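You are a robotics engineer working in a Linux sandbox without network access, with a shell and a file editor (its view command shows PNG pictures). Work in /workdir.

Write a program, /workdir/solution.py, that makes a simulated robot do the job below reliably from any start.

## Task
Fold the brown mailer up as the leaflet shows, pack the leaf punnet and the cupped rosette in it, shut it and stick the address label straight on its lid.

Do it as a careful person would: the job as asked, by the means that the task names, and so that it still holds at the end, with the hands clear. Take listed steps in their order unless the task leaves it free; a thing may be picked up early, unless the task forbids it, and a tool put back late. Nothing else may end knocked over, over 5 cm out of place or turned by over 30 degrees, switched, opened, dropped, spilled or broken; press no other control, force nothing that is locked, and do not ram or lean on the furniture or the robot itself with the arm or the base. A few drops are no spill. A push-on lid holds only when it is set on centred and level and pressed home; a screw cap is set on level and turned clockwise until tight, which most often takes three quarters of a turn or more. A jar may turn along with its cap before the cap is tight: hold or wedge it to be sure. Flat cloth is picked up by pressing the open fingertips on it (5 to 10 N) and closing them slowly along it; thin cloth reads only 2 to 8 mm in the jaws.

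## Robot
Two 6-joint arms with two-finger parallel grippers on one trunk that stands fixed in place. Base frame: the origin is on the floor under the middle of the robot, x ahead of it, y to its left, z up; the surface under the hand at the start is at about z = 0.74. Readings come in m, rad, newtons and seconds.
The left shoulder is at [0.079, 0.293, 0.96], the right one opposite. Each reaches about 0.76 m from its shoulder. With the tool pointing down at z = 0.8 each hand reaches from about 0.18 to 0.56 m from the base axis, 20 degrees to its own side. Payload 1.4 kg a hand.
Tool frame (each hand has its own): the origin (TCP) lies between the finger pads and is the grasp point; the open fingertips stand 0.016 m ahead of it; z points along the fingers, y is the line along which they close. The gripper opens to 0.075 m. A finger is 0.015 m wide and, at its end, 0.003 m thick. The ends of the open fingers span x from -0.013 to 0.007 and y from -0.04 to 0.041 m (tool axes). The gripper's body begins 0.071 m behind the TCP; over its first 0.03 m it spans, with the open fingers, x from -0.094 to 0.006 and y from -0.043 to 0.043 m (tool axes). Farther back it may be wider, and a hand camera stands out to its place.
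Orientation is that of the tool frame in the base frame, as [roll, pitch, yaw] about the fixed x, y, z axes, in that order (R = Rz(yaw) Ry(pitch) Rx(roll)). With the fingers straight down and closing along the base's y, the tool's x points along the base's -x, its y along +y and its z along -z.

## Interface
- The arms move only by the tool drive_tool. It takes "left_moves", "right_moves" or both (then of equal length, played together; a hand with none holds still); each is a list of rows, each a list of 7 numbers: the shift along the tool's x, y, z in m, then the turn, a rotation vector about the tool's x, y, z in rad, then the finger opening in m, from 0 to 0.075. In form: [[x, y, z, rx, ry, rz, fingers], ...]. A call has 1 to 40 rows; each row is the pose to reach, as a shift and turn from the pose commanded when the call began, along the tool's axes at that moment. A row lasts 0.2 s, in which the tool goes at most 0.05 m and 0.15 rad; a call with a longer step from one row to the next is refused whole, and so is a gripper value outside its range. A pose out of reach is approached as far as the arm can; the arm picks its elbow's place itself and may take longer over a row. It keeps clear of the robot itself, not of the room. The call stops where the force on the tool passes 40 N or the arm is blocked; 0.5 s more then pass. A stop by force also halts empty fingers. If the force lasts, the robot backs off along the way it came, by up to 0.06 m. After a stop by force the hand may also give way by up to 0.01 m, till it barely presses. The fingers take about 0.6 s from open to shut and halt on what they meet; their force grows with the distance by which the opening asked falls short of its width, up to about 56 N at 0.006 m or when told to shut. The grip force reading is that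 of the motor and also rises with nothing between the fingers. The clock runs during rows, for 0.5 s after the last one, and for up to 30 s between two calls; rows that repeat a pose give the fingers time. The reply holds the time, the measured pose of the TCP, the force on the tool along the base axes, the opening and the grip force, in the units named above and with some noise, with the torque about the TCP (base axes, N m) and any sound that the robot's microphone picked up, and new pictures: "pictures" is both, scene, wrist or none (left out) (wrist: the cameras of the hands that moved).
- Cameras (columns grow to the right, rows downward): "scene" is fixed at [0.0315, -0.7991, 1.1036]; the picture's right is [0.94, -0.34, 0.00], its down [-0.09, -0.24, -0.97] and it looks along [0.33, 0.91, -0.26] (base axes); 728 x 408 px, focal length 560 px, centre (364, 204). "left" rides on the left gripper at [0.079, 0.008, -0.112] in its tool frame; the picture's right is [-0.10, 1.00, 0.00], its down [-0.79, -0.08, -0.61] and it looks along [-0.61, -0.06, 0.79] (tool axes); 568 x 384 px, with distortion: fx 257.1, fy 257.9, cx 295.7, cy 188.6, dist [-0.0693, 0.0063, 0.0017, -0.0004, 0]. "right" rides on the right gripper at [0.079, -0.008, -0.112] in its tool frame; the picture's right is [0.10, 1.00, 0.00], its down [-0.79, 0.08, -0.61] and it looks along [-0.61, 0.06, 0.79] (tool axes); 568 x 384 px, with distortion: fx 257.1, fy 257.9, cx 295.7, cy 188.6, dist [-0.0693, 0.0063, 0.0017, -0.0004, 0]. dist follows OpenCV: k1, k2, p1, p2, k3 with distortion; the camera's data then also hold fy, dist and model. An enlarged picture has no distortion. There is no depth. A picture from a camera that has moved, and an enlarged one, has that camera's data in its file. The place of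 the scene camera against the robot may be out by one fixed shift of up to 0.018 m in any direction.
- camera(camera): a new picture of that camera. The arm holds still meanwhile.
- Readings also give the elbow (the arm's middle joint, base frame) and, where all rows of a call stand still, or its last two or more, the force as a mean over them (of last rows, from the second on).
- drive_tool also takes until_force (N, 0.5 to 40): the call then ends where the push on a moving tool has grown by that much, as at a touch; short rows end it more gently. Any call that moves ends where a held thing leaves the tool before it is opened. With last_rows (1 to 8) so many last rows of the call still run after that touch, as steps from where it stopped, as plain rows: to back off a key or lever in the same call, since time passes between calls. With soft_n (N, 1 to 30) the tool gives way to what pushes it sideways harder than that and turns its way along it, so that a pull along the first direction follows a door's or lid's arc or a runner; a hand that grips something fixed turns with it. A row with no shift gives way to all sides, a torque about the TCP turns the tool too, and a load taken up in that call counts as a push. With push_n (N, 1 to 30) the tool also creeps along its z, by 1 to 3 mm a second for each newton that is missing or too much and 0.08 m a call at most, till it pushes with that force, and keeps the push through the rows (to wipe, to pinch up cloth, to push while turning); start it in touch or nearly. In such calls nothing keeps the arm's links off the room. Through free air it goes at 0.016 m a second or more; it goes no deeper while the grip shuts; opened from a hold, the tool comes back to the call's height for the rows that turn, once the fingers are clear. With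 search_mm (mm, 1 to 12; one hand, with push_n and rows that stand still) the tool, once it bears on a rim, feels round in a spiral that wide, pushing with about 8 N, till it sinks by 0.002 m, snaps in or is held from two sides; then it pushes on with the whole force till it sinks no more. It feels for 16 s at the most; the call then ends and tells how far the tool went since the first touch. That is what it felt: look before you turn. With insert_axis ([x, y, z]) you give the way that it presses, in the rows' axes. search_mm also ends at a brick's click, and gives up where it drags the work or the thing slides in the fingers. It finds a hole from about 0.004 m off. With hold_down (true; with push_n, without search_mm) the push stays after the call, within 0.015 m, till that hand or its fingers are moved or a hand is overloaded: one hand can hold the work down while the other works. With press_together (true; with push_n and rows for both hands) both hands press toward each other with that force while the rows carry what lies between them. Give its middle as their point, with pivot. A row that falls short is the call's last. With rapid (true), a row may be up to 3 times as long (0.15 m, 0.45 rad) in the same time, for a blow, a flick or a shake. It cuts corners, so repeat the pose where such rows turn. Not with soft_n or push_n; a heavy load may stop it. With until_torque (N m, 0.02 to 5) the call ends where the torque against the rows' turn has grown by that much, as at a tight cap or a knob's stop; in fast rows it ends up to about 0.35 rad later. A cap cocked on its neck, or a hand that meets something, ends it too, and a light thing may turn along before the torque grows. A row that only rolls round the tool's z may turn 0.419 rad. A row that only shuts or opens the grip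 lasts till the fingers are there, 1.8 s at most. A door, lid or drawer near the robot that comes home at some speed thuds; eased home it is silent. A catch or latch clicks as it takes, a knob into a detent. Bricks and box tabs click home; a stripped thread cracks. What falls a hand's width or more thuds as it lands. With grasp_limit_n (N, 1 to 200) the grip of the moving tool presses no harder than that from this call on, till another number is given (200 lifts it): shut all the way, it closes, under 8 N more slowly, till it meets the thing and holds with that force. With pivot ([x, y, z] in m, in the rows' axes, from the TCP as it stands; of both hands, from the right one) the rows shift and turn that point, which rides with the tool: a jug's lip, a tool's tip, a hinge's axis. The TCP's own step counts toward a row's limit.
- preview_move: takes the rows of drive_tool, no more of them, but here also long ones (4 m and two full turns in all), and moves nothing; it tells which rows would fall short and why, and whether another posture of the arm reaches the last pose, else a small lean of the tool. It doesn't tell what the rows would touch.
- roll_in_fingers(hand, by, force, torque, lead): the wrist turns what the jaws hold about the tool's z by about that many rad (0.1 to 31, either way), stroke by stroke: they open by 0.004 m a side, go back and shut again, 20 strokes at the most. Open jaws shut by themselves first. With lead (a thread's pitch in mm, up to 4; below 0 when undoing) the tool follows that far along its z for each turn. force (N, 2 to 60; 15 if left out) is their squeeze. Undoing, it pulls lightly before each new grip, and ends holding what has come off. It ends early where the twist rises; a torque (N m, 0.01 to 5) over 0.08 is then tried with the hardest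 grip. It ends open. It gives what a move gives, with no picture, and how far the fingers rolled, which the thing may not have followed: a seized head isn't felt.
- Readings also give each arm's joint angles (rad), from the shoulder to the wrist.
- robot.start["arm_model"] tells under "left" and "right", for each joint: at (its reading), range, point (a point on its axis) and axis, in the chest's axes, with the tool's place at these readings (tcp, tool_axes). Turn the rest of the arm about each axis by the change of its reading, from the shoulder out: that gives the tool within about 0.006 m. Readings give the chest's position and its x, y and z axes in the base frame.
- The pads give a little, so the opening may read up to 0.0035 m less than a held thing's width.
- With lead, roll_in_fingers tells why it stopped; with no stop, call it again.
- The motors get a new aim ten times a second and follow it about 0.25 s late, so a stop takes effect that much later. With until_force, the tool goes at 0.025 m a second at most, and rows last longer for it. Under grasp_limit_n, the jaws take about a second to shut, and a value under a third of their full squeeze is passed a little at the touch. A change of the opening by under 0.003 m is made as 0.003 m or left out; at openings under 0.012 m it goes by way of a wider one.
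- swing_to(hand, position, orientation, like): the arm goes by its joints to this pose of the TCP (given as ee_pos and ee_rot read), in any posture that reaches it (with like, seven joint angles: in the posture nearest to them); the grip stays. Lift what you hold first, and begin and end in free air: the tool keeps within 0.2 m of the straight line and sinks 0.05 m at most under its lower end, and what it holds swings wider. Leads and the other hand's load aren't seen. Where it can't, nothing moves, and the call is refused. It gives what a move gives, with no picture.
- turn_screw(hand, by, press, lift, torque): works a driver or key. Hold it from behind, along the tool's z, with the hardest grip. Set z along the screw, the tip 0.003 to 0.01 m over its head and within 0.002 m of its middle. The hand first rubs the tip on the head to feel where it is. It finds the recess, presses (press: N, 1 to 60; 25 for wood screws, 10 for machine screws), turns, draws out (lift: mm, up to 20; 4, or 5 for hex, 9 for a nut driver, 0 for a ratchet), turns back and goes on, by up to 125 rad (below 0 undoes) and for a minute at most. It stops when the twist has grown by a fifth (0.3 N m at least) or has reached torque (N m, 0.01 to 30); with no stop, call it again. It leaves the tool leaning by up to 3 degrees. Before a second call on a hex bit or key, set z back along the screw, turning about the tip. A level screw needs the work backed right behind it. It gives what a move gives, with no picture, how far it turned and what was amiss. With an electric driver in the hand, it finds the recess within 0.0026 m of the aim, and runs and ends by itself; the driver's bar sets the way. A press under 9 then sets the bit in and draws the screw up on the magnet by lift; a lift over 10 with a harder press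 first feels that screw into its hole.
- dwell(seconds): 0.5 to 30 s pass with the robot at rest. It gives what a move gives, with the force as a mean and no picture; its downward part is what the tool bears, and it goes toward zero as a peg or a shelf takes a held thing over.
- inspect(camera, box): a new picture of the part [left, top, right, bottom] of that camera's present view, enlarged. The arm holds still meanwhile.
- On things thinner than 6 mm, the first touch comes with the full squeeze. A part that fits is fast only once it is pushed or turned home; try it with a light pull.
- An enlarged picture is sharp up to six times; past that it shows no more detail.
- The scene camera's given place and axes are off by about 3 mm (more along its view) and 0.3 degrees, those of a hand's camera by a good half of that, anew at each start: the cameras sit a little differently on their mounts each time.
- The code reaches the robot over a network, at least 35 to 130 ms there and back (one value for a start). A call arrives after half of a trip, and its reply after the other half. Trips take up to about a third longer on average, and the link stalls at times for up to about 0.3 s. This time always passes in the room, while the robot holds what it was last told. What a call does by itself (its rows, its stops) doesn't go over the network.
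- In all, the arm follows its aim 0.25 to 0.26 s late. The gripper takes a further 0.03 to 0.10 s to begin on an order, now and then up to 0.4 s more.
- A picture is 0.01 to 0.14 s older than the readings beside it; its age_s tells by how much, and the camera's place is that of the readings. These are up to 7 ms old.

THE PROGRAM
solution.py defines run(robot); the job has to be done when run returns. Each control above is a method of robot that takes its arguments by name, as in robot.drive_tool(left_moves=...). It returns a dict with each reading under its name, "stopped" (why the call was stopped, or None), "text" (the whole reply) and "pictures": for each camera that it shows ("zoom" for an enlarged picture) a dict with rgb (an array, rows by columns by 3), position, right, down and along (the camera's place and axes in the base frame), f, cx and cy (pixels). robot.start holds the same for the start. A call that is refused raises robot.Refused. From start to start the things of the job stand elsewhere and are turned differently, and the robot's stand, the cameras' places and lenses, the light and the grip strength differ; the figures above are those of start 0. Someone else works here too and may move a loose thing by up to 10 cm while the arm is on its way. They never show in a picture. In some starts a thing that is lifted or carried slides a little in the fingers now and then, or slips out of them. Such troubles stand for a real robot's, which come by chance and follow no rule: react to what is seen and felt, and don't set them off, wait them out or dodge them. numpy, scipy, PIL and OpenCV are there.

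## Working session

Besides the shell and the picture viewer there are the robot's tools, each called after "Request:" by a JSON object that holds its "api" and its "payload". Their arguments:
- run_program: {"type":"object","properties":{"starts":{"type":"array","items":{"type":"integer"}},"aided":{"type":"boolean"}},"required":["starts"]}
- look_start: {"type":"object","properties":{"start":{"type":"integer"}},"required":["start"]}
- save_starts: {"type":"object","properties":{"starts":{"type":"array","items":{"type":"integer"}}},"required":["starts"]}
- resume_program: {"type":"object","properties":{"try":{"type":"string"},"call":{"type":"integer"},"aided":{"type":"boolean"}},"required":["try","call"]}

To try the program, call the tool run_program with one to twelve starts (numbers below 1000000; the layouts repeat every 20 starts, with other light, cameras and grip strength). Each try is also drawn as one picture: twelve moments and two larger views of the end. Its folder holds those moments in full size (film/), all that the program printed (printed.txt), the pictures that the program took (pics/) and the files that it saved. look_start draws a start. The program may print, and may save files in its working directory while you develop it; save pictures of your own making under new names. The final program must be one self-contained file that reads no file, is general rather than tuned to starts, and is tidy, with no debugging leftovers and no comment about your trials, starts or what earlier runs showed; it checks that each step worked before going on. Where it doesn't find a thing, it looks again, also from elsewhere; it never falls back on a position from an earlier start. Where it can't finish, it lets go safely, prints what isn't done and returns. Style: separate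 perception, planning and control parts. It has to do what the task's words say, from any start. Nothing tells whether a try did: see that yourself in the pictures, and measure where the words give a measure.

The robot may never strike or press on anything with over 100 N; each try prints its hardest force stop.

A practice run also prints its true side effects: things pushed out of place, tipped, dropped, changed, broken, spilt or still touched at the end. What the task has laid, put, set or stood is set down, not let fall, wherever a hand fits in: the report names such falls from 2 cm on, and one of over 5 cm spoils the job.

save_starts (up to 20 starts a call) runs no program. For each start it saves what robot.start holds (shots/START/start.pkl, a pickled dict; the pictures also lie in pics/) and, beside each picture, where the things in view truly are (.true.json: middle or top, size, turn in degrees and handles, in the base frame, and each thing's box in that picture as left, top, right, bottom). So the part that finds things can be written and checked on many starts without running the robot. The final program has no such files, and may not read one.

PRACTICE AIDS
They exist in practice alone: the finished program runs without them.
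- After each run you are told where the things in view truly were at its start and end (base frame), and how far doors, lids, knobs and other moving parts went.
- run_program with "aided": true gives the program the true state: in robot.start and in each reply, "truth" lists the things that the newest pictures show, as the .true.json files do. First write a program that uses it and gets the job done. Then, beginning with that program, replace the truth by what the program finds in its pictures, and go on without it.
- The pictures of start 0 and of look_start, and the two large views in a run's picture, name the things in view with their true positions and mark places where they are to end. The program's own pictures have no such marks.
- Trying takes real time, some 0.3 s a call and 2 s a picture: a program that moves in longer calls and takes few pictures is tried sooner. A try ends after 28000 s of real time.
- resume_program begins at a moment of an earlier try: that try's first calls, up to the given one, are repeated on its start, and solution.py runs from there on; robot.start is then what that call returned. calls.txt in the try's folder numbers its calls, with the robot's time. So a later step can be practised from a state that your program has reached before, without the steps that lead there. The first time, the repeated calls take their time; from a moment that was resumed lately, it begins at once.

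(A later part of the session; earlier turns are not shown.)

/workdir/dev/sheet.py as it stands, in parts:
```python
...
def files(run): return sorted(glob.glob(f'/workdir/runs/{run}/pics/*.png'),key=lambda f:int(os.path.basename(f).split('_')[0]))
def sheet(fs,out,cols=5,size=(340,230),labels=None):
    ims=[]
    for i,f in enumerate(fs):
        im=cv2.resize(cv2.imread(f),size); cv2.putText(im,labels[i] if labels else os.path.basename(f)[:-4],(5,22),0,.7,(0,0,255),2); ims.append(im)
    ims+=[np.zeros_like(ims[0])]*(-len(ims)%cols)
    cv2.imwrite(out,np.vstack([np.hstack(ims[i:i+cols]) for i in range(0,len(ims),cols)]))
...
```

```bash
cd /workdir && cmp solution.py solution_128.py && echo same && wc solution.py && ls runs | tail -15 && cat dev/sheet.py
```

```text
same
  3250  19916 166280 solution.py
128_start89
128_start90
128_start91
128_start92
128_start93
129_start100
129_start101
129_start102
129_start103
129_start94
129_start95
129_start96
129_start97
129_start98
129_start99
import cv2,glob,numpy as np,os,sys
def files(run): return sorted(glob.glob(f'/workdir/runs/{run}/pics/*.png'),key=lambda f:int(os.path.basename(f).split('_')[0]))
def sheet(fs,out,cols=5,size=(340,230),labels=None):
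    ims=[]
    for i,f in enumerate(fs):
        im=cv2.resize(cv2.imread(f),size); cv2.putText(im,labels[i] if labels else os.path.basename(f)[:-4],(5,22),0,.7,(0,0,255),2); ims.append(im)
    ims+=[np.zeros_like(ims[0])]*(-len(ims)%cols)
    cv2.imwrite(out,np.vstack([np.hstack(ims[i:i+cols]) for i in range(0,len(ims),cols)]))
if __name__=='__main__':
    run,a,b,out=sys.argv[1:]; sheet([f for f in files(run) if int(a)<=int(os.path.basename(f).split('_')[0])<=int(b)],out)
```

```bash
cd /workdir && diff -r src src_128; cat dev/final.sh; cat dev/r2.py
```

```text
diff -r src/d_things.py src_128/d_things.py
98,99d97
<     "toppled rosette": Look(WOOD, [(-4, 0, 48.4, 0, WHITE), (-22.4, 0, 57.8, 0, WOOD), (-5, 0, 20, 30, (135, 80, 85))],
<                             (6, 3, 1.5), shift(0.038 * Z), 0.35),
diff -r src/d_view.py src_128/d_view.py
137,145c137,139
<     def find(self, name):
<         """Find a thing; tell the hand that is nearest to it."""
<         if not self.discovers(name, name):
<             raise Trouble(f"the {name} was not found")
<         return nearest_hand(self.scene.places[name])
< 
<     def discovers(self, name, look):
<         """Whether a thing shows with that look where it was last seen, or else anywhere on the table."""
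<         usual, last = USUAL_SIDE[name], self.scene.places.get(name)
---
>     def find(self, name, look=None):
>         """Look for a thing where it was last seen, and then all over the table; tell the hand that is nearest to it."""
>         usual, look = USUAL_SIDE[name], look or name
146a141
>         last = self.scene.places.get(name)
148c143
<             return True
---
>             return nearest_hand(self.scene.places[name])
150,156c145,150
<             with contextlib.suppress(Trouble):
<                 frame = level_pose(x, y, FEEDER_TOP if name == "label" else BOARD_TOP, -np.pi / 2)
<                 picture = self.look_down_at(self.free_hand(frame), frame[:3, 3], 0.33)
<                 guess, _ = LOOKS[look].search([picture], frame, (0.27, 0.22), np.pi)
<                 if self.look_closely(name, look, guess, 0.012):
<                     return True
<         return False
---
>             frame = level_pose(x, y, FEEDER_TOP if name == "label" else BOARD_TOP, -np.pi / 2)
>             picture = self.look_down_at(self.free_hand(frame), frame[:3, 3], 0.33)
>             guess, _ = LOOKS[look].search([picture], frame, (0.27, 0.22), np.pi)
>             if self.look_closely(name, look, guess, 0.012):
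>                 return nearest_hand(self.scene.places[name])
>         raise Trouble(f"the {name} was not found")
diff -r src/h_goods.py src_128/h_goods.py
22d21
< STEEP_WAYS = orientation_grid(24, 24, 30 * DEG)
47,53d45
< 
< 
< def tip_back(mailer, place):
<     """A fingertip hooks the high side of a toppled cup's rim and tips it back onto its foot. The cup's mouth faces -x."""
<     way = np.array([(-14, 0, 80), (-14, 0, 55), (-14, 0, 39), (19, 0, 39), (14, 0, 80)]) * MM
<     return [Key(mailer, "base", point, ways=STEEP_WAYS, settle=k == 1)
<             for k, point in enumerate(apply(inv(mailer.pose) @ place, way) / MM)]
diff -r src/m_job.py src_128/m_job.py
398c398
<         """Find a good, and set it into the box unless it is there."""
---
>         """Find a good, and set it into the box unless it is there. One that is not found may have fallen on its head."""
400,402c400,403
<         if not self.eye.discovers(name, name):
<             return self.stand_up(name)
<         hand = nearest_hand(places[name])
---
>         try:
>             hand = self.eye.find(name)
>         except Trouble:
>             return self.turn_over(self.eye.find(name, "upturned " + name), name)
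425,435d425
< 
<     def stand_up(self, name):
<         """A good that is not seen upright may have fallen on its side or on its head."""
<         places = self.scene.places
<         if "toppled " + name in LOOKS and self.eye.discovers(name, "toppled " + name):
<             hand = self.eye.free_hand(places[name])
<             self.hands.follow(self.hands.plan(hand, tip_back(self.mailer, places[name]), without=[name]))
<         elif self.eye.discovers(name, "upturned " + name):
<             self.turn_over(self.eye.free_hand(places[name]), name)
<         else:
<             raise Trouble(f"the {name} was not found")
#!/bin/bash
cd /workdir; cat src/*.py > solution.py
python3 - <<'P'
import symtable,builtins
src=open('solution.py').read(); g={}; exec(compile(src,'s','exec'),g)
def walk(t):
    for s in t.get_symbols():
        if s.is_global() and s.is_referenced() and s.get_name() not in g and not hasattr(builtins,s.get_name()): print('UNDEFINED',t.get_name(),s.get_name())
    for c in t.get_children(): walk(c)
walk(symtable.symtable(src,'s','exec')); print('final form,',src.count('\n'),'lines')
P
USE_TRUTH=False; WATCH=0
def run(robot):
    job=begin(robot)
    try:
        job.turn_over(job.eye.find('rosette','upturned rosette'),'rosette')
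        job.eye.find('rosette')
        say('FOUND',job.scene.places['rosette'][:3,3])
    except Trouble as e: say('TROUBLE',e)
    save(job,'end')
```

```bash
cd /workdir/dev && python3 - <<'P'
from sheet import *
runs=[f'129_start{n}' for n in range(94,104)]
sheet([files(r)[-1] for r in runs],'/tmp/end129.png',cols=4,size=(480,325),labels=runs)
P
ls ../runs/129_start99; tail -30 ../runs/129_start99/printed.txt; tail -5 ../runs/129_start99/calls.txt | cut -c1-300
```

```text
calls.txt
film
film.png
pics
printed.txt
solution.py
packing the rosette: the rosette has slipped; looking again
packing the rosette: the rosette was not found; looking again
packing the rosette: the rosette was not found; looking again
packing the rosette: the rosette was not found; looking again
packing the rosette: the rosette was not found; looking again
packing the rosette: the rosette was not found; looking again
packing the rosette: the rosette was not found; looking again
packing the rosette: the rosette was not found; looking again
Giving up: packing the rosette did not work. Not done: packing, folding the wings, shutting the lid, sticking the label on.
1303 3542.6 s inspect
1304 3544.5 s drive_tool
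1305 3546.2 s drive_tool
1306 3548.0 s drive_tool
1307 3551.6 s drive_tool
```

View /tmp/end129.png

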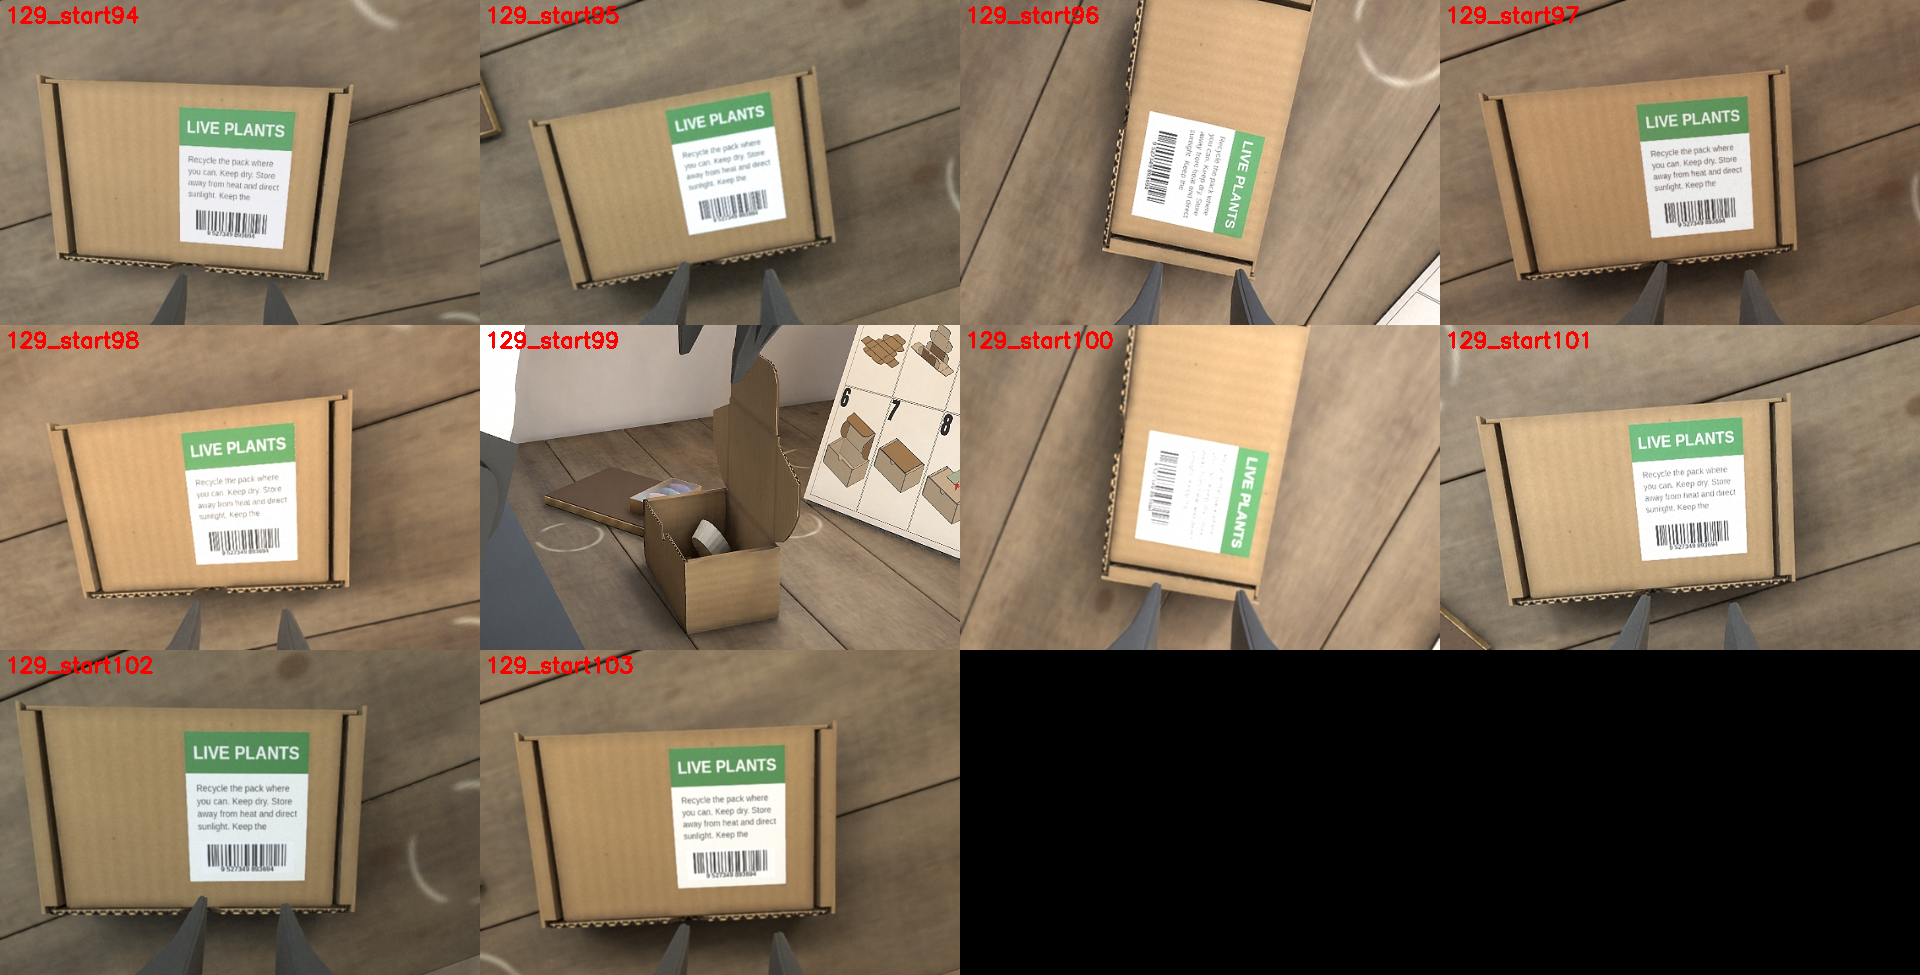

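```bash
cd /workdir && cat src/d_things.py && cat src/h_goods.py && sed -n 95,175p src/d_view.py
```

```text
# ======================================================================
# Perception: the other things, by their patterns of colour
# ======================================================================

def tint(rgb, blur):
    """Brightness and two hues on a log scale, so that differences do not depend on the light."""
    mix = np.array([[0.2, 0.25, 0.15], [1.3, -1.3, 0], [0.4, 0.4, -0.8]], np.float32)
    return np.log(cv2.GaussianBlur(rgb.astype(np.float32), (0, 0), blur) + 12) @ mix.T


class Look:
    """How a thing looks: patches (u, v, width, length, colour) on a ground, in mm; one without a length is a disc.

    At each scale, coarse to fine, it is told by pairs of nearby points whose colours differ. It counts as seen
    from the rating `least` on.
    """

    def __init__(self, ground, patches, scales, plane=np.eye(4), least=0.17):
        self.scales, self.plane, self.least = np.array(scales) * MM, plane, least
        self.radius = max(np.hypot(abs(u) + width / 2, abs(v) + length / 2) for u, v, width, length, _ in patches) * MM
        cell = self.scales[-1] / 2
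        steps = np.arange(-self.radius - 3 * self.scales[0], self.radius + 3 * self.scales[0], cell)
        us, vs = np.meshgrid(steps / MM, steps / MM)
        canvas = np.full(us.shape + (3,), ground)
        for u, v, width, length, colour in patches:
            inside = np.maximum(np.abs(us - u) / width, np.abs(vs - v) / length) if length else np.hypot(us - u, vs - v) / width
            canvas[inside < 0.5] = colour
        self.pairs = [self._pairs(tint(canvas, 0.6 * scale / cell), steps[0], cell, scale) for scale in self.scales]

    def _pairs(self, painting, corner, cell, scale):
        u, v, turn = grid(*[np.arange(-self.radius, self.radius, scale / 2)] * 2, np.arange(8) * np.pi / 8)
        middles, halves = np.c_[u, v], scale * np.c_[np.cos(turn), np.sin(turn)]
        ends = np.stack([middles + halves, middles - halves])
        differences = np.subtract(*sample(painting, (ends - corner) / cell))
        strengths = np.linalg.norm(differences, axis=1)
        left, chosen = np.flatnonzero(strengths > 0.16), []
        while len(left):
            chosen.append(left[strengths[left].argmax()])
            left = left[np.linalg.norm(middles[left] - middles[chosen[-1]], axis=1) > 2.1 * scale]
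        return apply(self.plane, np.pad(ends[:, chosen], ((0, 0), (0, 0), (0, 1)))), differences[chosen]

    def rate(self, pictures, poses, level):
        """How well the pictures show the thing at each pose, up to 1."""
        ends, wanted = self.pairs[level]
        size = np.linalg.norm(wanted, axis=1)
        total, count = 0, 0.3 * len(size)
        for picture in pictures:
            local = (inv(picture.pose) @ poses).astype(np.float32)
            distance = np.median(np.linalg.norm(local[:, :3, 3], axis=1))
            image = tint(picture.rgb, max(0.5 * self.scales[level] * picture.focal[0] / distance, 0.5))
            points = [apply(local, end).astype(np.float32) for end in ends]
            found = sample(image, picture.pixels(points[0])) - sample(image, picture.pixels(points[1]))
            along = (found * wanted).sum(2) / size
            astray = np.sqrt(np.maximum((found ** 2).sum(2) - along ** 2, 0))
            seen = picture.sees((points[0] + points[1]) / 2)
            total += (np.tanh(1.5 * np.maximum(along - 0.7 * astray, -0.2 * size) / size) * seen).sum(1)
            count += seen.sum(1)
        return total / count

    def refine(self, pictures, poses):
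        """The best pose near the given ones, and its rating."""
        last = len(self.scales) - 1
        for level, step in [*enumerate(self.scales / 2), (last, self.scales[-1] / 4), (last, self.scales[-1] / 10)]:
            u, v, turn = grid(*[np.arange(-2, 3) * step] * 3)
            tried = poses[:, None] @ level_pose(u, v, 0, turn / self.radius)
            ratings = self.rate(pictures, tried.reshape(-1, 4, 4), level).reshape(len(poses), -1)
            best = np.argsort(-ratings.max(1))[:1 + len(poses) // 3]
            poses = tried[best, ratings[best].argmax(1)]
        return poses[0], ratings.max()

    def search(self, pictures, frame, reach, turn):
        """The best pose within (u, v) `reach` and the angle `turn` of a frame, and its rating."""
        step = 1.3 * self.scales[0]
        u, v, yaw = grid(*(np.linspace(-span, span, 2 * int(span / by) + 1) * (span >= by)
                           for span, by in ((reach[0], step), (reach[1], step), (turn, 1.5 * step / self.radius))))
        poses = frame @ level_pose(u, v, 0, yaw)
        ratings = np.concatenate([self.rate(pictures, part, 0) for part in np.array_split(poses, 1 + len(poses) // 20000)])
        return self.refine(pictures, poses[np.argsort(-ratings)[:24]])


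WOOD, BOARD, KRAFT, WHITE = (118, 98, 75), (88, 64, 47), (190, 160, 118), (240, 242, 240)
LABEL_PATCHES = [(0, 0, 62, 72, WHITE), (0, 0, 50, 22, (208, 210, 208)), (0, -24, 42, 13, (150, 152, 152)),
                 (0, 26.5, 62, 19, (91, 152, 94)), (0, 26.5, 52, 7, (150, 190, 150))]
LEAVES = [(u, 0, 14, 38, colour) for u, colour in ((-28, (120, 160, 90)), (-9, (220, 155, 145)), (10, (140, 165, 175)),
                                                   (28, (135, 105, 130)))]
LOOKS = {
    "leaflet": Look((125, 105, 85), [(0, 159, 430, 318, (205, 192, 168))], (24, 12, 6),
                    pose(rot_x(np.pi / 2 - LEAFLET_LEAN), np.zeros(3))),
    "label": Look(WOOD, [(0, 50.5, 118, 109, (90, 94, 98)), *LABEL_PATCHES], (9, 4, 2, 1)),
    "loose label": Look(KRAFT, LABEL_PATCHES, (6, 3, 1.5, 1)),
    "board": Look(WOOD, [(0, 0, 130, 220, BOARD), (0, -50, 80, 48, (150, 135, 120)), (0, 50, 42, 0, (140, 100, 92))], (12, 6, 3)),
    "punnet": Look(BOARD, [(0, 0, 85, 52, (180, 135, 88)), (0, 0, 81, 48, (95, 72, 52)), *LEAVES], (7, 3.5, 1.6, 1),
                   shift(0.017 * Z)),
    "rosette": Look(BOARD, [(0, 0, 49, 0, (170, 165, 150)), (0, 0, 45.5, 0, (85, 76, 64)), (0, 0, 35, 0, (155, 95, 95))],
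                    (6, 3, 1.5, 1), shift(0.019 * Z)),
    "toppled rosette": Look(WOOD, [(-4, 0, 48.4, 0, WHITE), (-22.4, 0, 57.8, 0, WOOD), (-5, 0, 20, 30, (135, 80, 85))],
                            (6, 3, 1.5), shift(0.038 * Z), 0.35),
    "upturned punnet": Look(WOOD, [(0, 0, 85, 52, (195, 150, 100))], (7, 3.5, 1.6), shift(0.017 * Z), 0.4),
    "upturned rosette": Look(WOOD, [(0, 0, 41.5, 0, WHITE)], (6, 3, 1.5), shift(0.023 * Z), 0.4)}


# ======================================================================
# Planning: the goods
# ======================================================================

class Good:
    """A thing to pack. It stands on the origin of its frame, and the jaws take it across its y axis (mm, N, degrees).

    It is set down with a slight tilt, which keeps the thick part of the outer finger off the side wall.
    """

    def __init__(self, size, symmetry, squeeze, place, tilt, grip, lean):
        self.size, self.squeeze = np.array(size) * MM, squeeze
        low_edge = self.size[1] / 2 * abs(np.sin(tilt * DEG))
        self.place = pose(rot_y(tilt * DEG) @ rot_z(np.pi / 2), [place * MM, 0, CARD / 2 + low_edge])
        self.grip = tip_pose(rot_y(-lean * DEG) @ DOWN, np.array(grip) * MM)
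        self.turns = pose(rot_z(np.arange(symmetry) * 2 * np.pi / symmetry), np.zeros(3))


POISES = tip_pose(rot_y(np.array([5, -5, -15, -25]) * DEG) @ DOWN, 0.05 * Z)
STEEP_WAYS = orientation_grid(24, 24, 30 * DEG)
GOODS = {"rosette": Good((48, 48, 23), 24, 3, -36, 12, (0, 0, 8), 34),
         "punnet": Good((85, 52, 17), 2, 4, 27, -10, (-2, 0, 5), 30)}


def choose_poise(good, place, judge):
    """The good's frame, turned as suits the hand; a pose just above it that is as upright as the arm allows; their cost."""
    frames = place @ good.turns
    cost = np.array([judge.cost(frames @ poise, OPEN, {}) + 3 * k for k, poise in enumerate(POISES)])
    cost += sum(judge.cost(shift(height * Z) @ frames @ good.grip, OPEN, {}) for height in (0, 0.06))
    k, turn = np.unravel_index(cost.argmin(), cost.shape)
    return frames[turn], frames[turn] @ POISES[k], cost.min()


def quarter_turns(good, place, judge):
    """Two ways of the TCP that each turn an upturned good by a quarter about the jaws' line: onto its side, then upright."""
    low, high, free = np.array([good.size[2], good.size[0], np.hypot(*good.size[::2]) + 0.025]) / 2
    heights = np.array([low, free, free, high, high, free, free, low])
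    leans = np.add.outer(np.arange(-60, -34, 5), [0, 0, 90, 90] * 2).ravel() * DEG
    turned = (pose(rot_y(leans), np.zeros(3)) @ tip_pose(DOWN, -4 * MM * Z)).reshape(-1, 8, 4, 4)
    ways = ((place @ good.turns)[:, None, None] @ shift(np.outer(heights, Z)) @ turned).reshape(-1, 8, 4, 4)
    cost = judge.cost(ways.reshape(-1, 4, 4), OPEN, {}).reshape(-1, 8).max(1)
    if cost.min() > 100:
        raise Trouble("there is no room to turn it over")
    return ways[cost.argmin()].reshape(2, 4, 4, 4)


def tip_back(mailer, place):
    """A fingertip hooks the high side of a toppled cup's rim and tips it back onto its foot. The cup's mouth faces -x."""
    way = np.array([(-14, 0, 80), (-14, 0, 55), (-14, 0, 39), (19, 0, 39), (14, 0, 80)]) * MM
    return [Key(mailer, "base", point, ways=STEEP_WAYS, settle=k == 1)
            for k, point in enumerate(apply(inv(mailer.pose) @ place, way) / MM)]


def set_in(mailer, good, packed=()):
    """The way of a good down into the box, to the right of those at the `packed` poses, and back out of the flap's way."""
    u = max([good.place[0, 3], *(min(T[0, 3] + 0.06, 0.04) for T in packed)])
    T = shift((u - good.place[0, 3]) * X) @ good.place @ good.grip
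    return [Key(mailer, "base", apply(T, TIP) / MM + (0, v, w), opening=good.size[1] / MM, ways=T[:3, :3])
            for v, w in ((-45, 90), (0, 78), (0, 8), (7, 5), (7, -1))]
    def place_scene_camera(self):
        """Correct the pose of the fixed camera by the blank. Unless that works, it takes no part in measuring."""
        blank = self.scene.mailer.pose
        for doubt in (3.2, 1.2):
            picture = self.zoom("scene", apply(blank, OUTLINE))
            fit = fit_blank(picture, blank, doubt * DEG)
            if fit.matched > 130 and fit.share > 0.35:
                self.rig.lenses["scene"].pose = picture.pose @ place_camera(Sighting(picture, fit, 0), blank)
                self.rig.fixed_cameras = ["scene"]

    def survey(self):
        """Calibrate the arms and the fixed camera on the flat blank, and find the things round it."""
        for hand in HANDS:
            self.hands.park(hand, OPEN)
        for hand in HANDS:
            self.calibrate_arm(hand)
            self.hands.park(hand)
        self.place_scene_camera()
        self.find_leaflet()
        for name in USUAL_SIDE:
            self.find(name)
        self.find_board()
        self.scene.unexplored.remove("table top")

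    def find_board(self):
        """Find the board that the goods stand on."""
        middle = level_pose(*np.mean([self.scene.places[name][:2, 3] for name in GOODS], axis=0), BOARD_TOP, 0)
        picture = self.look_down_at(self.free_hand(middle), middle[:3, 3], 0.33)
        self.scene.places["board"] = LOOKS["board"].search([picture], middle, (0.06, 0.06), np.pi)[0]

    def find_leaflet(self):
        """Find where the leaflet stands; till then the arms keep off the whole far side of the table."""
        pictures = [self.rig.look("scene")]
        for hand in HANDS:
            s = SIDE[hand]
            pictures.append(self.look_down_at(hand, [0.6, -s * 0.05, 0.76], 0.45, [-1, -s * 0.4, 1]))
            self.hands.park(hand)
        T, rating = LOOKS["leaflet"].search(pictures, level_pose(0.68, 0, TABLE_TOP, -np.pi / 2), (0.35, 0.2), 50 * DEG)
        if rating > 0.3:
            self.scene.places["leaflet"] = T
            self.scene.unexplored.remove("far side")

    def find(self, name):
        """Find a thing; tell the hand that is nearest to it."""
        if not self.discovers(name, name):
            raise Trouble(f"the {name} was not found")
        return nearest_hand(self.scene.places[name])

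    def discovers(self, name, look):
        """Whether a thing shows with that look where it was last seen, or else anywhere on the table."""
        usual, last = USUAL_SIDE[name], self.scene.places.get(name)
        spots = [(x, -SIDE[hand] * y) for hand in (usual, OTHER[usual]) for x, y in OUTER_SPOTS]
        if last is not None and self.look_closely(name, look, last, 0.03):
            return True
        for x, y in ([] if last is None else [last[:2, 3]]) + spots:
            with contextlib.suppress(Trouble):
                frame = level_pose(x, y, FEEDER_TOP if name == "label" else BOARD_TOP, -np.pi / 2)
                picture = self.look_down_at(self.free_hand(frame), frame[:3, 3], 0.33)
                guess, _ = LOOKS[look].search([picture], frame, (0.27, 0.22), np.pi)
                if self.look_closely(name, look, guess, 0.012):
                    return True
        return False

    def free_hand(self, T):
        """The hand nearest to a pose, with the other one out of its way."""
        hand = nearest_hand(T)
        if np.linalg.norm((self.rig[OTHER[hand]].tip() - T[:3, 3])[:2]) < 0.3:
            self.hands.park(OTHER[hand])
        return hand

    def look_closely(self, name, look, guess, reach):
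        """Whether the thing lies within reach of the guess; if so, its place is noted."""
        if name in GOODS:
            guess = level_pose(*guess[:2, 3], self.scene.level_at(guess), yaw_of(guess))
        T = self.examine(self.free_hand(guess), look, guess, reach, [Z])
        if T is not None:
            self.scene.places[name] = T
        return T is not None

    def examine(self, hand, name, guess, reach, bearings=(None,), turn=np.pi):
        """The pose of a thing near the guess, as seen from one of the bearings, or from where the hand is; or None."""
```

```bash
cd /workdir && sed -n 1,110p src/m_job.py && sed -n 380,500p src/m_job.py; cat dev/q62.py
```

```text
# ======================================================================
# The job
# ======================================================================

def usual_site(x, yaw=-90):
    return level_pose(x, 0, TABLE_TOP + CARD / 2, yaw * DEG)


class Job:
    """The steps in their order. Each is repeated, from what the pictures then show, till it has worked."""

    def __init__(self, robot):
        self.rig, self.scene, self.spring = Rig(robot), Scene(), Spring()
        self.hands = Hands(self.rig, self.scene)
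        self.eye = Eye(self.hands)
        self.holds, self.latched, self.site_cost, self.closer = {}, set(), -np.inf, "left"

    @property
    def mailer(self):
        return self.scene.mailer

    def stages(self):
        return {"finding the things": self.eye.survey, "raising the walls": self.raise_walls,
                "folding the sides": self.fold_sides, "packing": self.pack, "folding the wings": self.fold_wings,
                "shutting the lid": self.shut, "sticking the label on": self.label}

    def achieve(self, name, least, step):
        """Repeat a step till the crease rests at that angle or more."""
        self.repeat(f"the {name} fold", lambda: self.mailer.degrees(name) >= least, step, family(name))

    def repeat(self, what, done, step, creases=(), tries=6):
        for _ in range(tries):
            if done():
                return
            try:
                step()
            except Trouble as trouble:
                print(f"{what}: {trouble}; looking again")
                self.recover(creases)
        if not done():
            raise Trouble(f"{what} did not work")

    def recover(self, creases):
        """Let go, but for a good hold of the front wall, and measure afresh; creases that were being folded may have sprung back."""
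        def sprung():
            return [self.mailer.folded(**{name: share * self.mailer.degrees(name) for name in creases[:3]}) for share in (0.55, 0)]

        for hand in HANDS:
            if self.pinches(OTHER[hand]):
                with contextlib.suppress(Trouble):
                    self.hands.let_go(hand)
                    self.hands.press(OTHER[hand], HOLD_FORCE)
                    return self.track(hand, dict.fromkeys(creases, 25), 0.024, sprung())
        self.clear()
        self.seek(nearest_hand(self.mailer.pose), dict.fromkeys(creases, 25), sprung())
        self.clear()

    def seek(self, hand, spreads=None, others=()):
        """Measure the mailer, which may have been moved."""
        turned = [self.mailer.placed(self.mailer.site() @ level_pose(0, 0, 0, by * DEG)) for by in (45, -45)]
        for reach, more in ((0.04, []), (0.12, []), (0.12, turned)):
            with contextlib.suppress(Trouble):
                return self.track(hand, spreads, reach, [*more, *others])
        raise Trouble("the mailer is lost")

    def track(self, hand, spreads=None, reach=0.016, others=(), **options):
        """Measure the mailer. A pinched wall and all that the latched sides hold are known to stand square."""
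        square = [name for side in self.latched for name in (*side_parts(side), side + " front ear", side + " back ear", *WALLS)]
        square += ["front"] * ("front" in self.holds.values())
        self.scene.mailer, *others = (mailer.folded(**dict.fromkeys(square, 90)) for mailer in (self.mailer, *others))
        self.eye.track(hand, (spreads or {}) | dict.fromkeys(square, 0), reach, others, **options)

    def clear(self):
        """Let go with both hands and park them, as far as that can be done."""
        for hand in sorted(HANDS, key=self.holds.__contains__):
            if self.rig[hand].tip()[2] < 0.99 or hand in self.holds:
                self.release(hand)
        for hand in HANDS * 2:
            with contextlib.suppress(Trouble):
                self.hands.park(hand)

    def release(self, hand):
        if self.holds.pop(hand, None) == "front" and not self.latched:
            self.scene.mailer = self.mailer.placed(self.mailer.pose @ shift(0.015 * Y)).folded(front=50)
        self.hands.let_go(hand)

    def release_all(self):
        for hand in list(self.holds):
            self.release(hand)

    # ------------------------------------------------------------------ holding the mailer, and moving it

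    def team(self, hand, hold, *works, without=()):
        """The other hand's hold, which keeps out of the way of this hand's strokes, and those strokes."""
        strokes = [self.hands.plan(hand, keys, NO_ARM, without) for keys in works]
        staying = max(hold[::-1], key=lambda key: np.linalg.norm(key.push))
        staying.later_cost = staying.cost(self.hands.judge(OTHER[hand], swept(strokes), without))
        return [self.hands.plan(OTHER[hand], hold, NO_ARM, without), *strokes]

    def hold(self, stroke, panel, **options):
        self.release_all()
        self.hands.make_way(stroke)
        self.hands.follow(stroke, **options)
        self.holds[stroke.hand] = panel

    def site_for(self, plan, usual):
        return choose_site(self.mailer, plan, usual, {hand: self.hands.judge(hand, NO_ARM) for hand in HANDS})

        """
        plans = {hand: partial(self.plan_finish, self.label_grip()[1], hand) for hand in HANDS}
        if self.cost_of(plans[self.closer](self.mailer)) > self.site_cost + 30:
            found = {hand: self.site_for(plan, usual_site(0.385, -90 + 8 * SIDE[hand])) for hand, plan in plans.items()}
            self.closer = min(HANDS, key=lambda hand: found[hand][1])
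            site, self.site_cost = found[self.closer]
            self.repeat("placing the box", lambda: apart(site[None], self.mailer.site())[0] < 0.5,
                        lambda: self.bring(next(iter(self.holds), "left"), site))
            self.clear()

    def pack(self):
        self.repeat("standing the lid upright", lambda: self.mailer.degrees("lid") < 4,
                    lambda: self.straighten_lid(OTHER[next(iter(self.holds), "left")]), ["lid"])
        self.place_box()
        for name in GOODS:
            self.repeat(f"packing the {name}", lambda: name in self.scene.packed, partial(self.put_in, name), tries=8)

    def put_in(self, name):
        """Find a good, and set it into the box unless it is there."""
        places = self.scene.places
        if not self.eye.discovers(name, name):
            return self.stand_up(name)
        hand = nearest_hand(places[name])
        if not self.scene.in_box(places[name]):
            self.hands.park(OTHER[hand])
            self.seek(hand)
            self.place_box()
            grasp = self.pick(hand, name)
            try:
                self.set_down(hand, name)
            except Trouble:
                self.put_back(hand, name, grasp)
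                raise
            self.seek(hand)
            self.eye.find(name)
        if self.scene.in_box(places[name]):
            self.scene.packed[name] = inv(self.mailer.pose) @ places.pop(name)

    def has(self, hand, name):
        return abs(self.rig[hand].width - GOODS[name].size[1]) < 0.008

    def take(self, hand, name):
        self.rig.grip(hand, 0, rows=10, grasp_limit_n=GOODS[name].squeeze)
        if not self.has(hand, name):
            raise Trouble(f"the {name} is not in the jaws")

    def stand_up(self, name):
        """A good that is not seen upright may have fallen on its side or on its head."""
        places = self.scene.places
        if "toppled " + name in LOOKS and self.eye.discovers(name, "toppled " + name):
            hand = self.eye.free_hand(places[name])
            self.hands.follow(self.hands.plan(hand, tip_back(self.mailer, places[name]), without=[name]))
        elif self.eye.discovers(name, "upturned " + name):
            self.turn_over(self.eye.free_hand(places[name]), name)
        else:
            raise Trouble(f"the {name} was not found")

    def turn_over(self, hand, name):
        hands, ways = self.hands, self.plan_pick(name, self.mailer, quarter_turns)
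        hands.go(hand, shift(0.05 * Z) @ ways[0, 0], OPEN)
        for start, *raised, end in ways:
            hands.move(hand, start, speed=0.08)
            self.rig.settle(hand)
            self.take(hand, name)
            hands.move(hand, *raised, speed=0.06, carrying=True)
            self.rig.settle(hand)
            hands.move(hand, end, speed=0.02, carrying=True)
            self.rig.grip(hand, OPEN)
        hands.move(hand, shift(0.06 * Z) @ end)

    def pick(self, hand, name):
        """Take a good gently and lift it, after a last look from just above it; tell the pose of the grasp."""
        good, hands, places = GOODS[name], self.hands, self.scene.places
        frame, poise, _ = self.plan_pick(name, self.mailer)
        hands.go(hand, poise, OPEN)
        seen = self.eye.examine(hand, name, places[name], 0.012)
        if seen is None:
            raise Trouble(f"the {name} is no longer there")
        places[name] = seen
        grasp = max(seen @ good.turns, key=lambda T: np.trace(T.T @ frame)) @ good.grip
        for height in (0.035, 0):
            hands.move(hand, shift(height * Z) @ grasp)
            self.rig.settle(hand)
        self.take(hand, name)
        hands.move(hand, shift(0.06 * Z) @ grasp, carrying=True)
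        return grasp

    def set_down(self, hand, name):
        def way():
            return [key.poses()[0] for key in set_in(self.mailer, GOODS[name], self.scene.packed.values())]

        hands = self.hands
        hands.go(hand, way()[0], settle=False)
        self.track(hand, reach=0.028, bearings=[None])
        before, above, near, behind, down = way()
        for T, speed in ((above, 0.04), (near, 0.03)):
            if not self.has(hand, name):
                raise Trouble(f"the {name} has slipped")
            hands.move(hand, T, speed=speed, carrying=True)
            if np.linalg.norm(self.rig[hand].lag()) > 0.012:
                hands.move(hand, above, carrying=True)
                raise Trouble(f"the {name} does not go into the box")
            self.rig.settle(hand)
        self.scene.places[name] = down @ inv(GOODS[name].grip)
        hands.move(hand, behind, down, speed=0.015, carrying=True)
        self.leave(hand, above, before)

    def put_back(self, hand, name, grasp):
        if self.has(hand, name) and self.rig[hand].opening == 0:
            self.hands.go(hand, shift(0.045 * Z) @ grasp)
            self.hands.move(hand, grasp, speed=0.03)
            self.scene.places[name] = grasp @ inv(GOODS[name].grip)
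            self.leave(hand, shift(0.06 * Z) @ grasp)

    def leave(self, hand, *way):
        """Loosen the jaws round a good, take them away and open them."""
        self.rig.grip(hand, self.rig[hand].width + 0.006)
        self.hands.move(hand, *way)
        self.rig.grip(hand, OPEN, grasp_limit_n=200)

    # ------------------------------------------------------------------ the lid
from q60 import *
def f(run,n): return glob.glob(f'/workdir/runs/{run}/pics/{n}_*.png')[0]
true=[load(f('129_start99',n)) for n in (625,768,583,668,706)]; wide=load(f('129_start99',571))
false=[load(f(run,n)) for run,ns in (('129_start99',(517,553,568,574)),('129_start103',(585,608)),('127_start78',(563,590))) for n in ns]
def test(name,L):
    out=[]
    for p in true:
        T,r=L.search([p],level_pose(.394,.008,.743,0),(.025,.025),np.pi); out.append('%.2f(%.0f,%.0f,%.0f)'%(r,*T[:2,3]*1000,yaw_of(T)/DEG))
    T,r=L.search([wide],level_pose(.4,0,.752,-np.pi/2),(.27,.22),np.pi); out.append('W%.2f(%.0f,%.0f,%.0f) |'%(r,*T[:2,3]*1000,yaw_of(T)/DEG))
    for p in false:
        ray=p.rays([p.width/2,p.height/2]); c=p.pose[:3,3]+ray*(.77-p.pose[2,3])/ray[2]
        out.append('%.2f'%L.search([p],level_pose(*c[:2],.745,0),(.04,.04),np.pi)[1])
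    print(name,*out,flush=True)
def plane(z,sq=.535): return shift([-.0063,0,z])@np.diag([sq,1,1,1])
D,P=(85,76,64),(140,85,88)
for nm,pat in {'a':[(28,0,38,0,WHITE),(14,0,28,41,WHITE),(0,0,47,0,D),(3,0,35,0,P)],
               'b':[(30,0,38,0,WHITE),(16,0,28,41,WHITE),(2,0,48,0,WOOD),(8,0,35,0,P)],
               'c':[(30,0,38,0,WHITE),(16,0,28,41,WHITE),(2,0,48,0,(110,80,80))],
               'd':[(30,0,38,0,WHITE),(16,0,28,41,WHITE),(2,0,48,0,(100,98,95)),(8,0,35,0,P)]}.items():
    for sc in ((8,4,2.5),(8,5,3.5)):
        test(nm+str(sc[-1]),Look(WOOD,pat,sc,plane(.033)))
```

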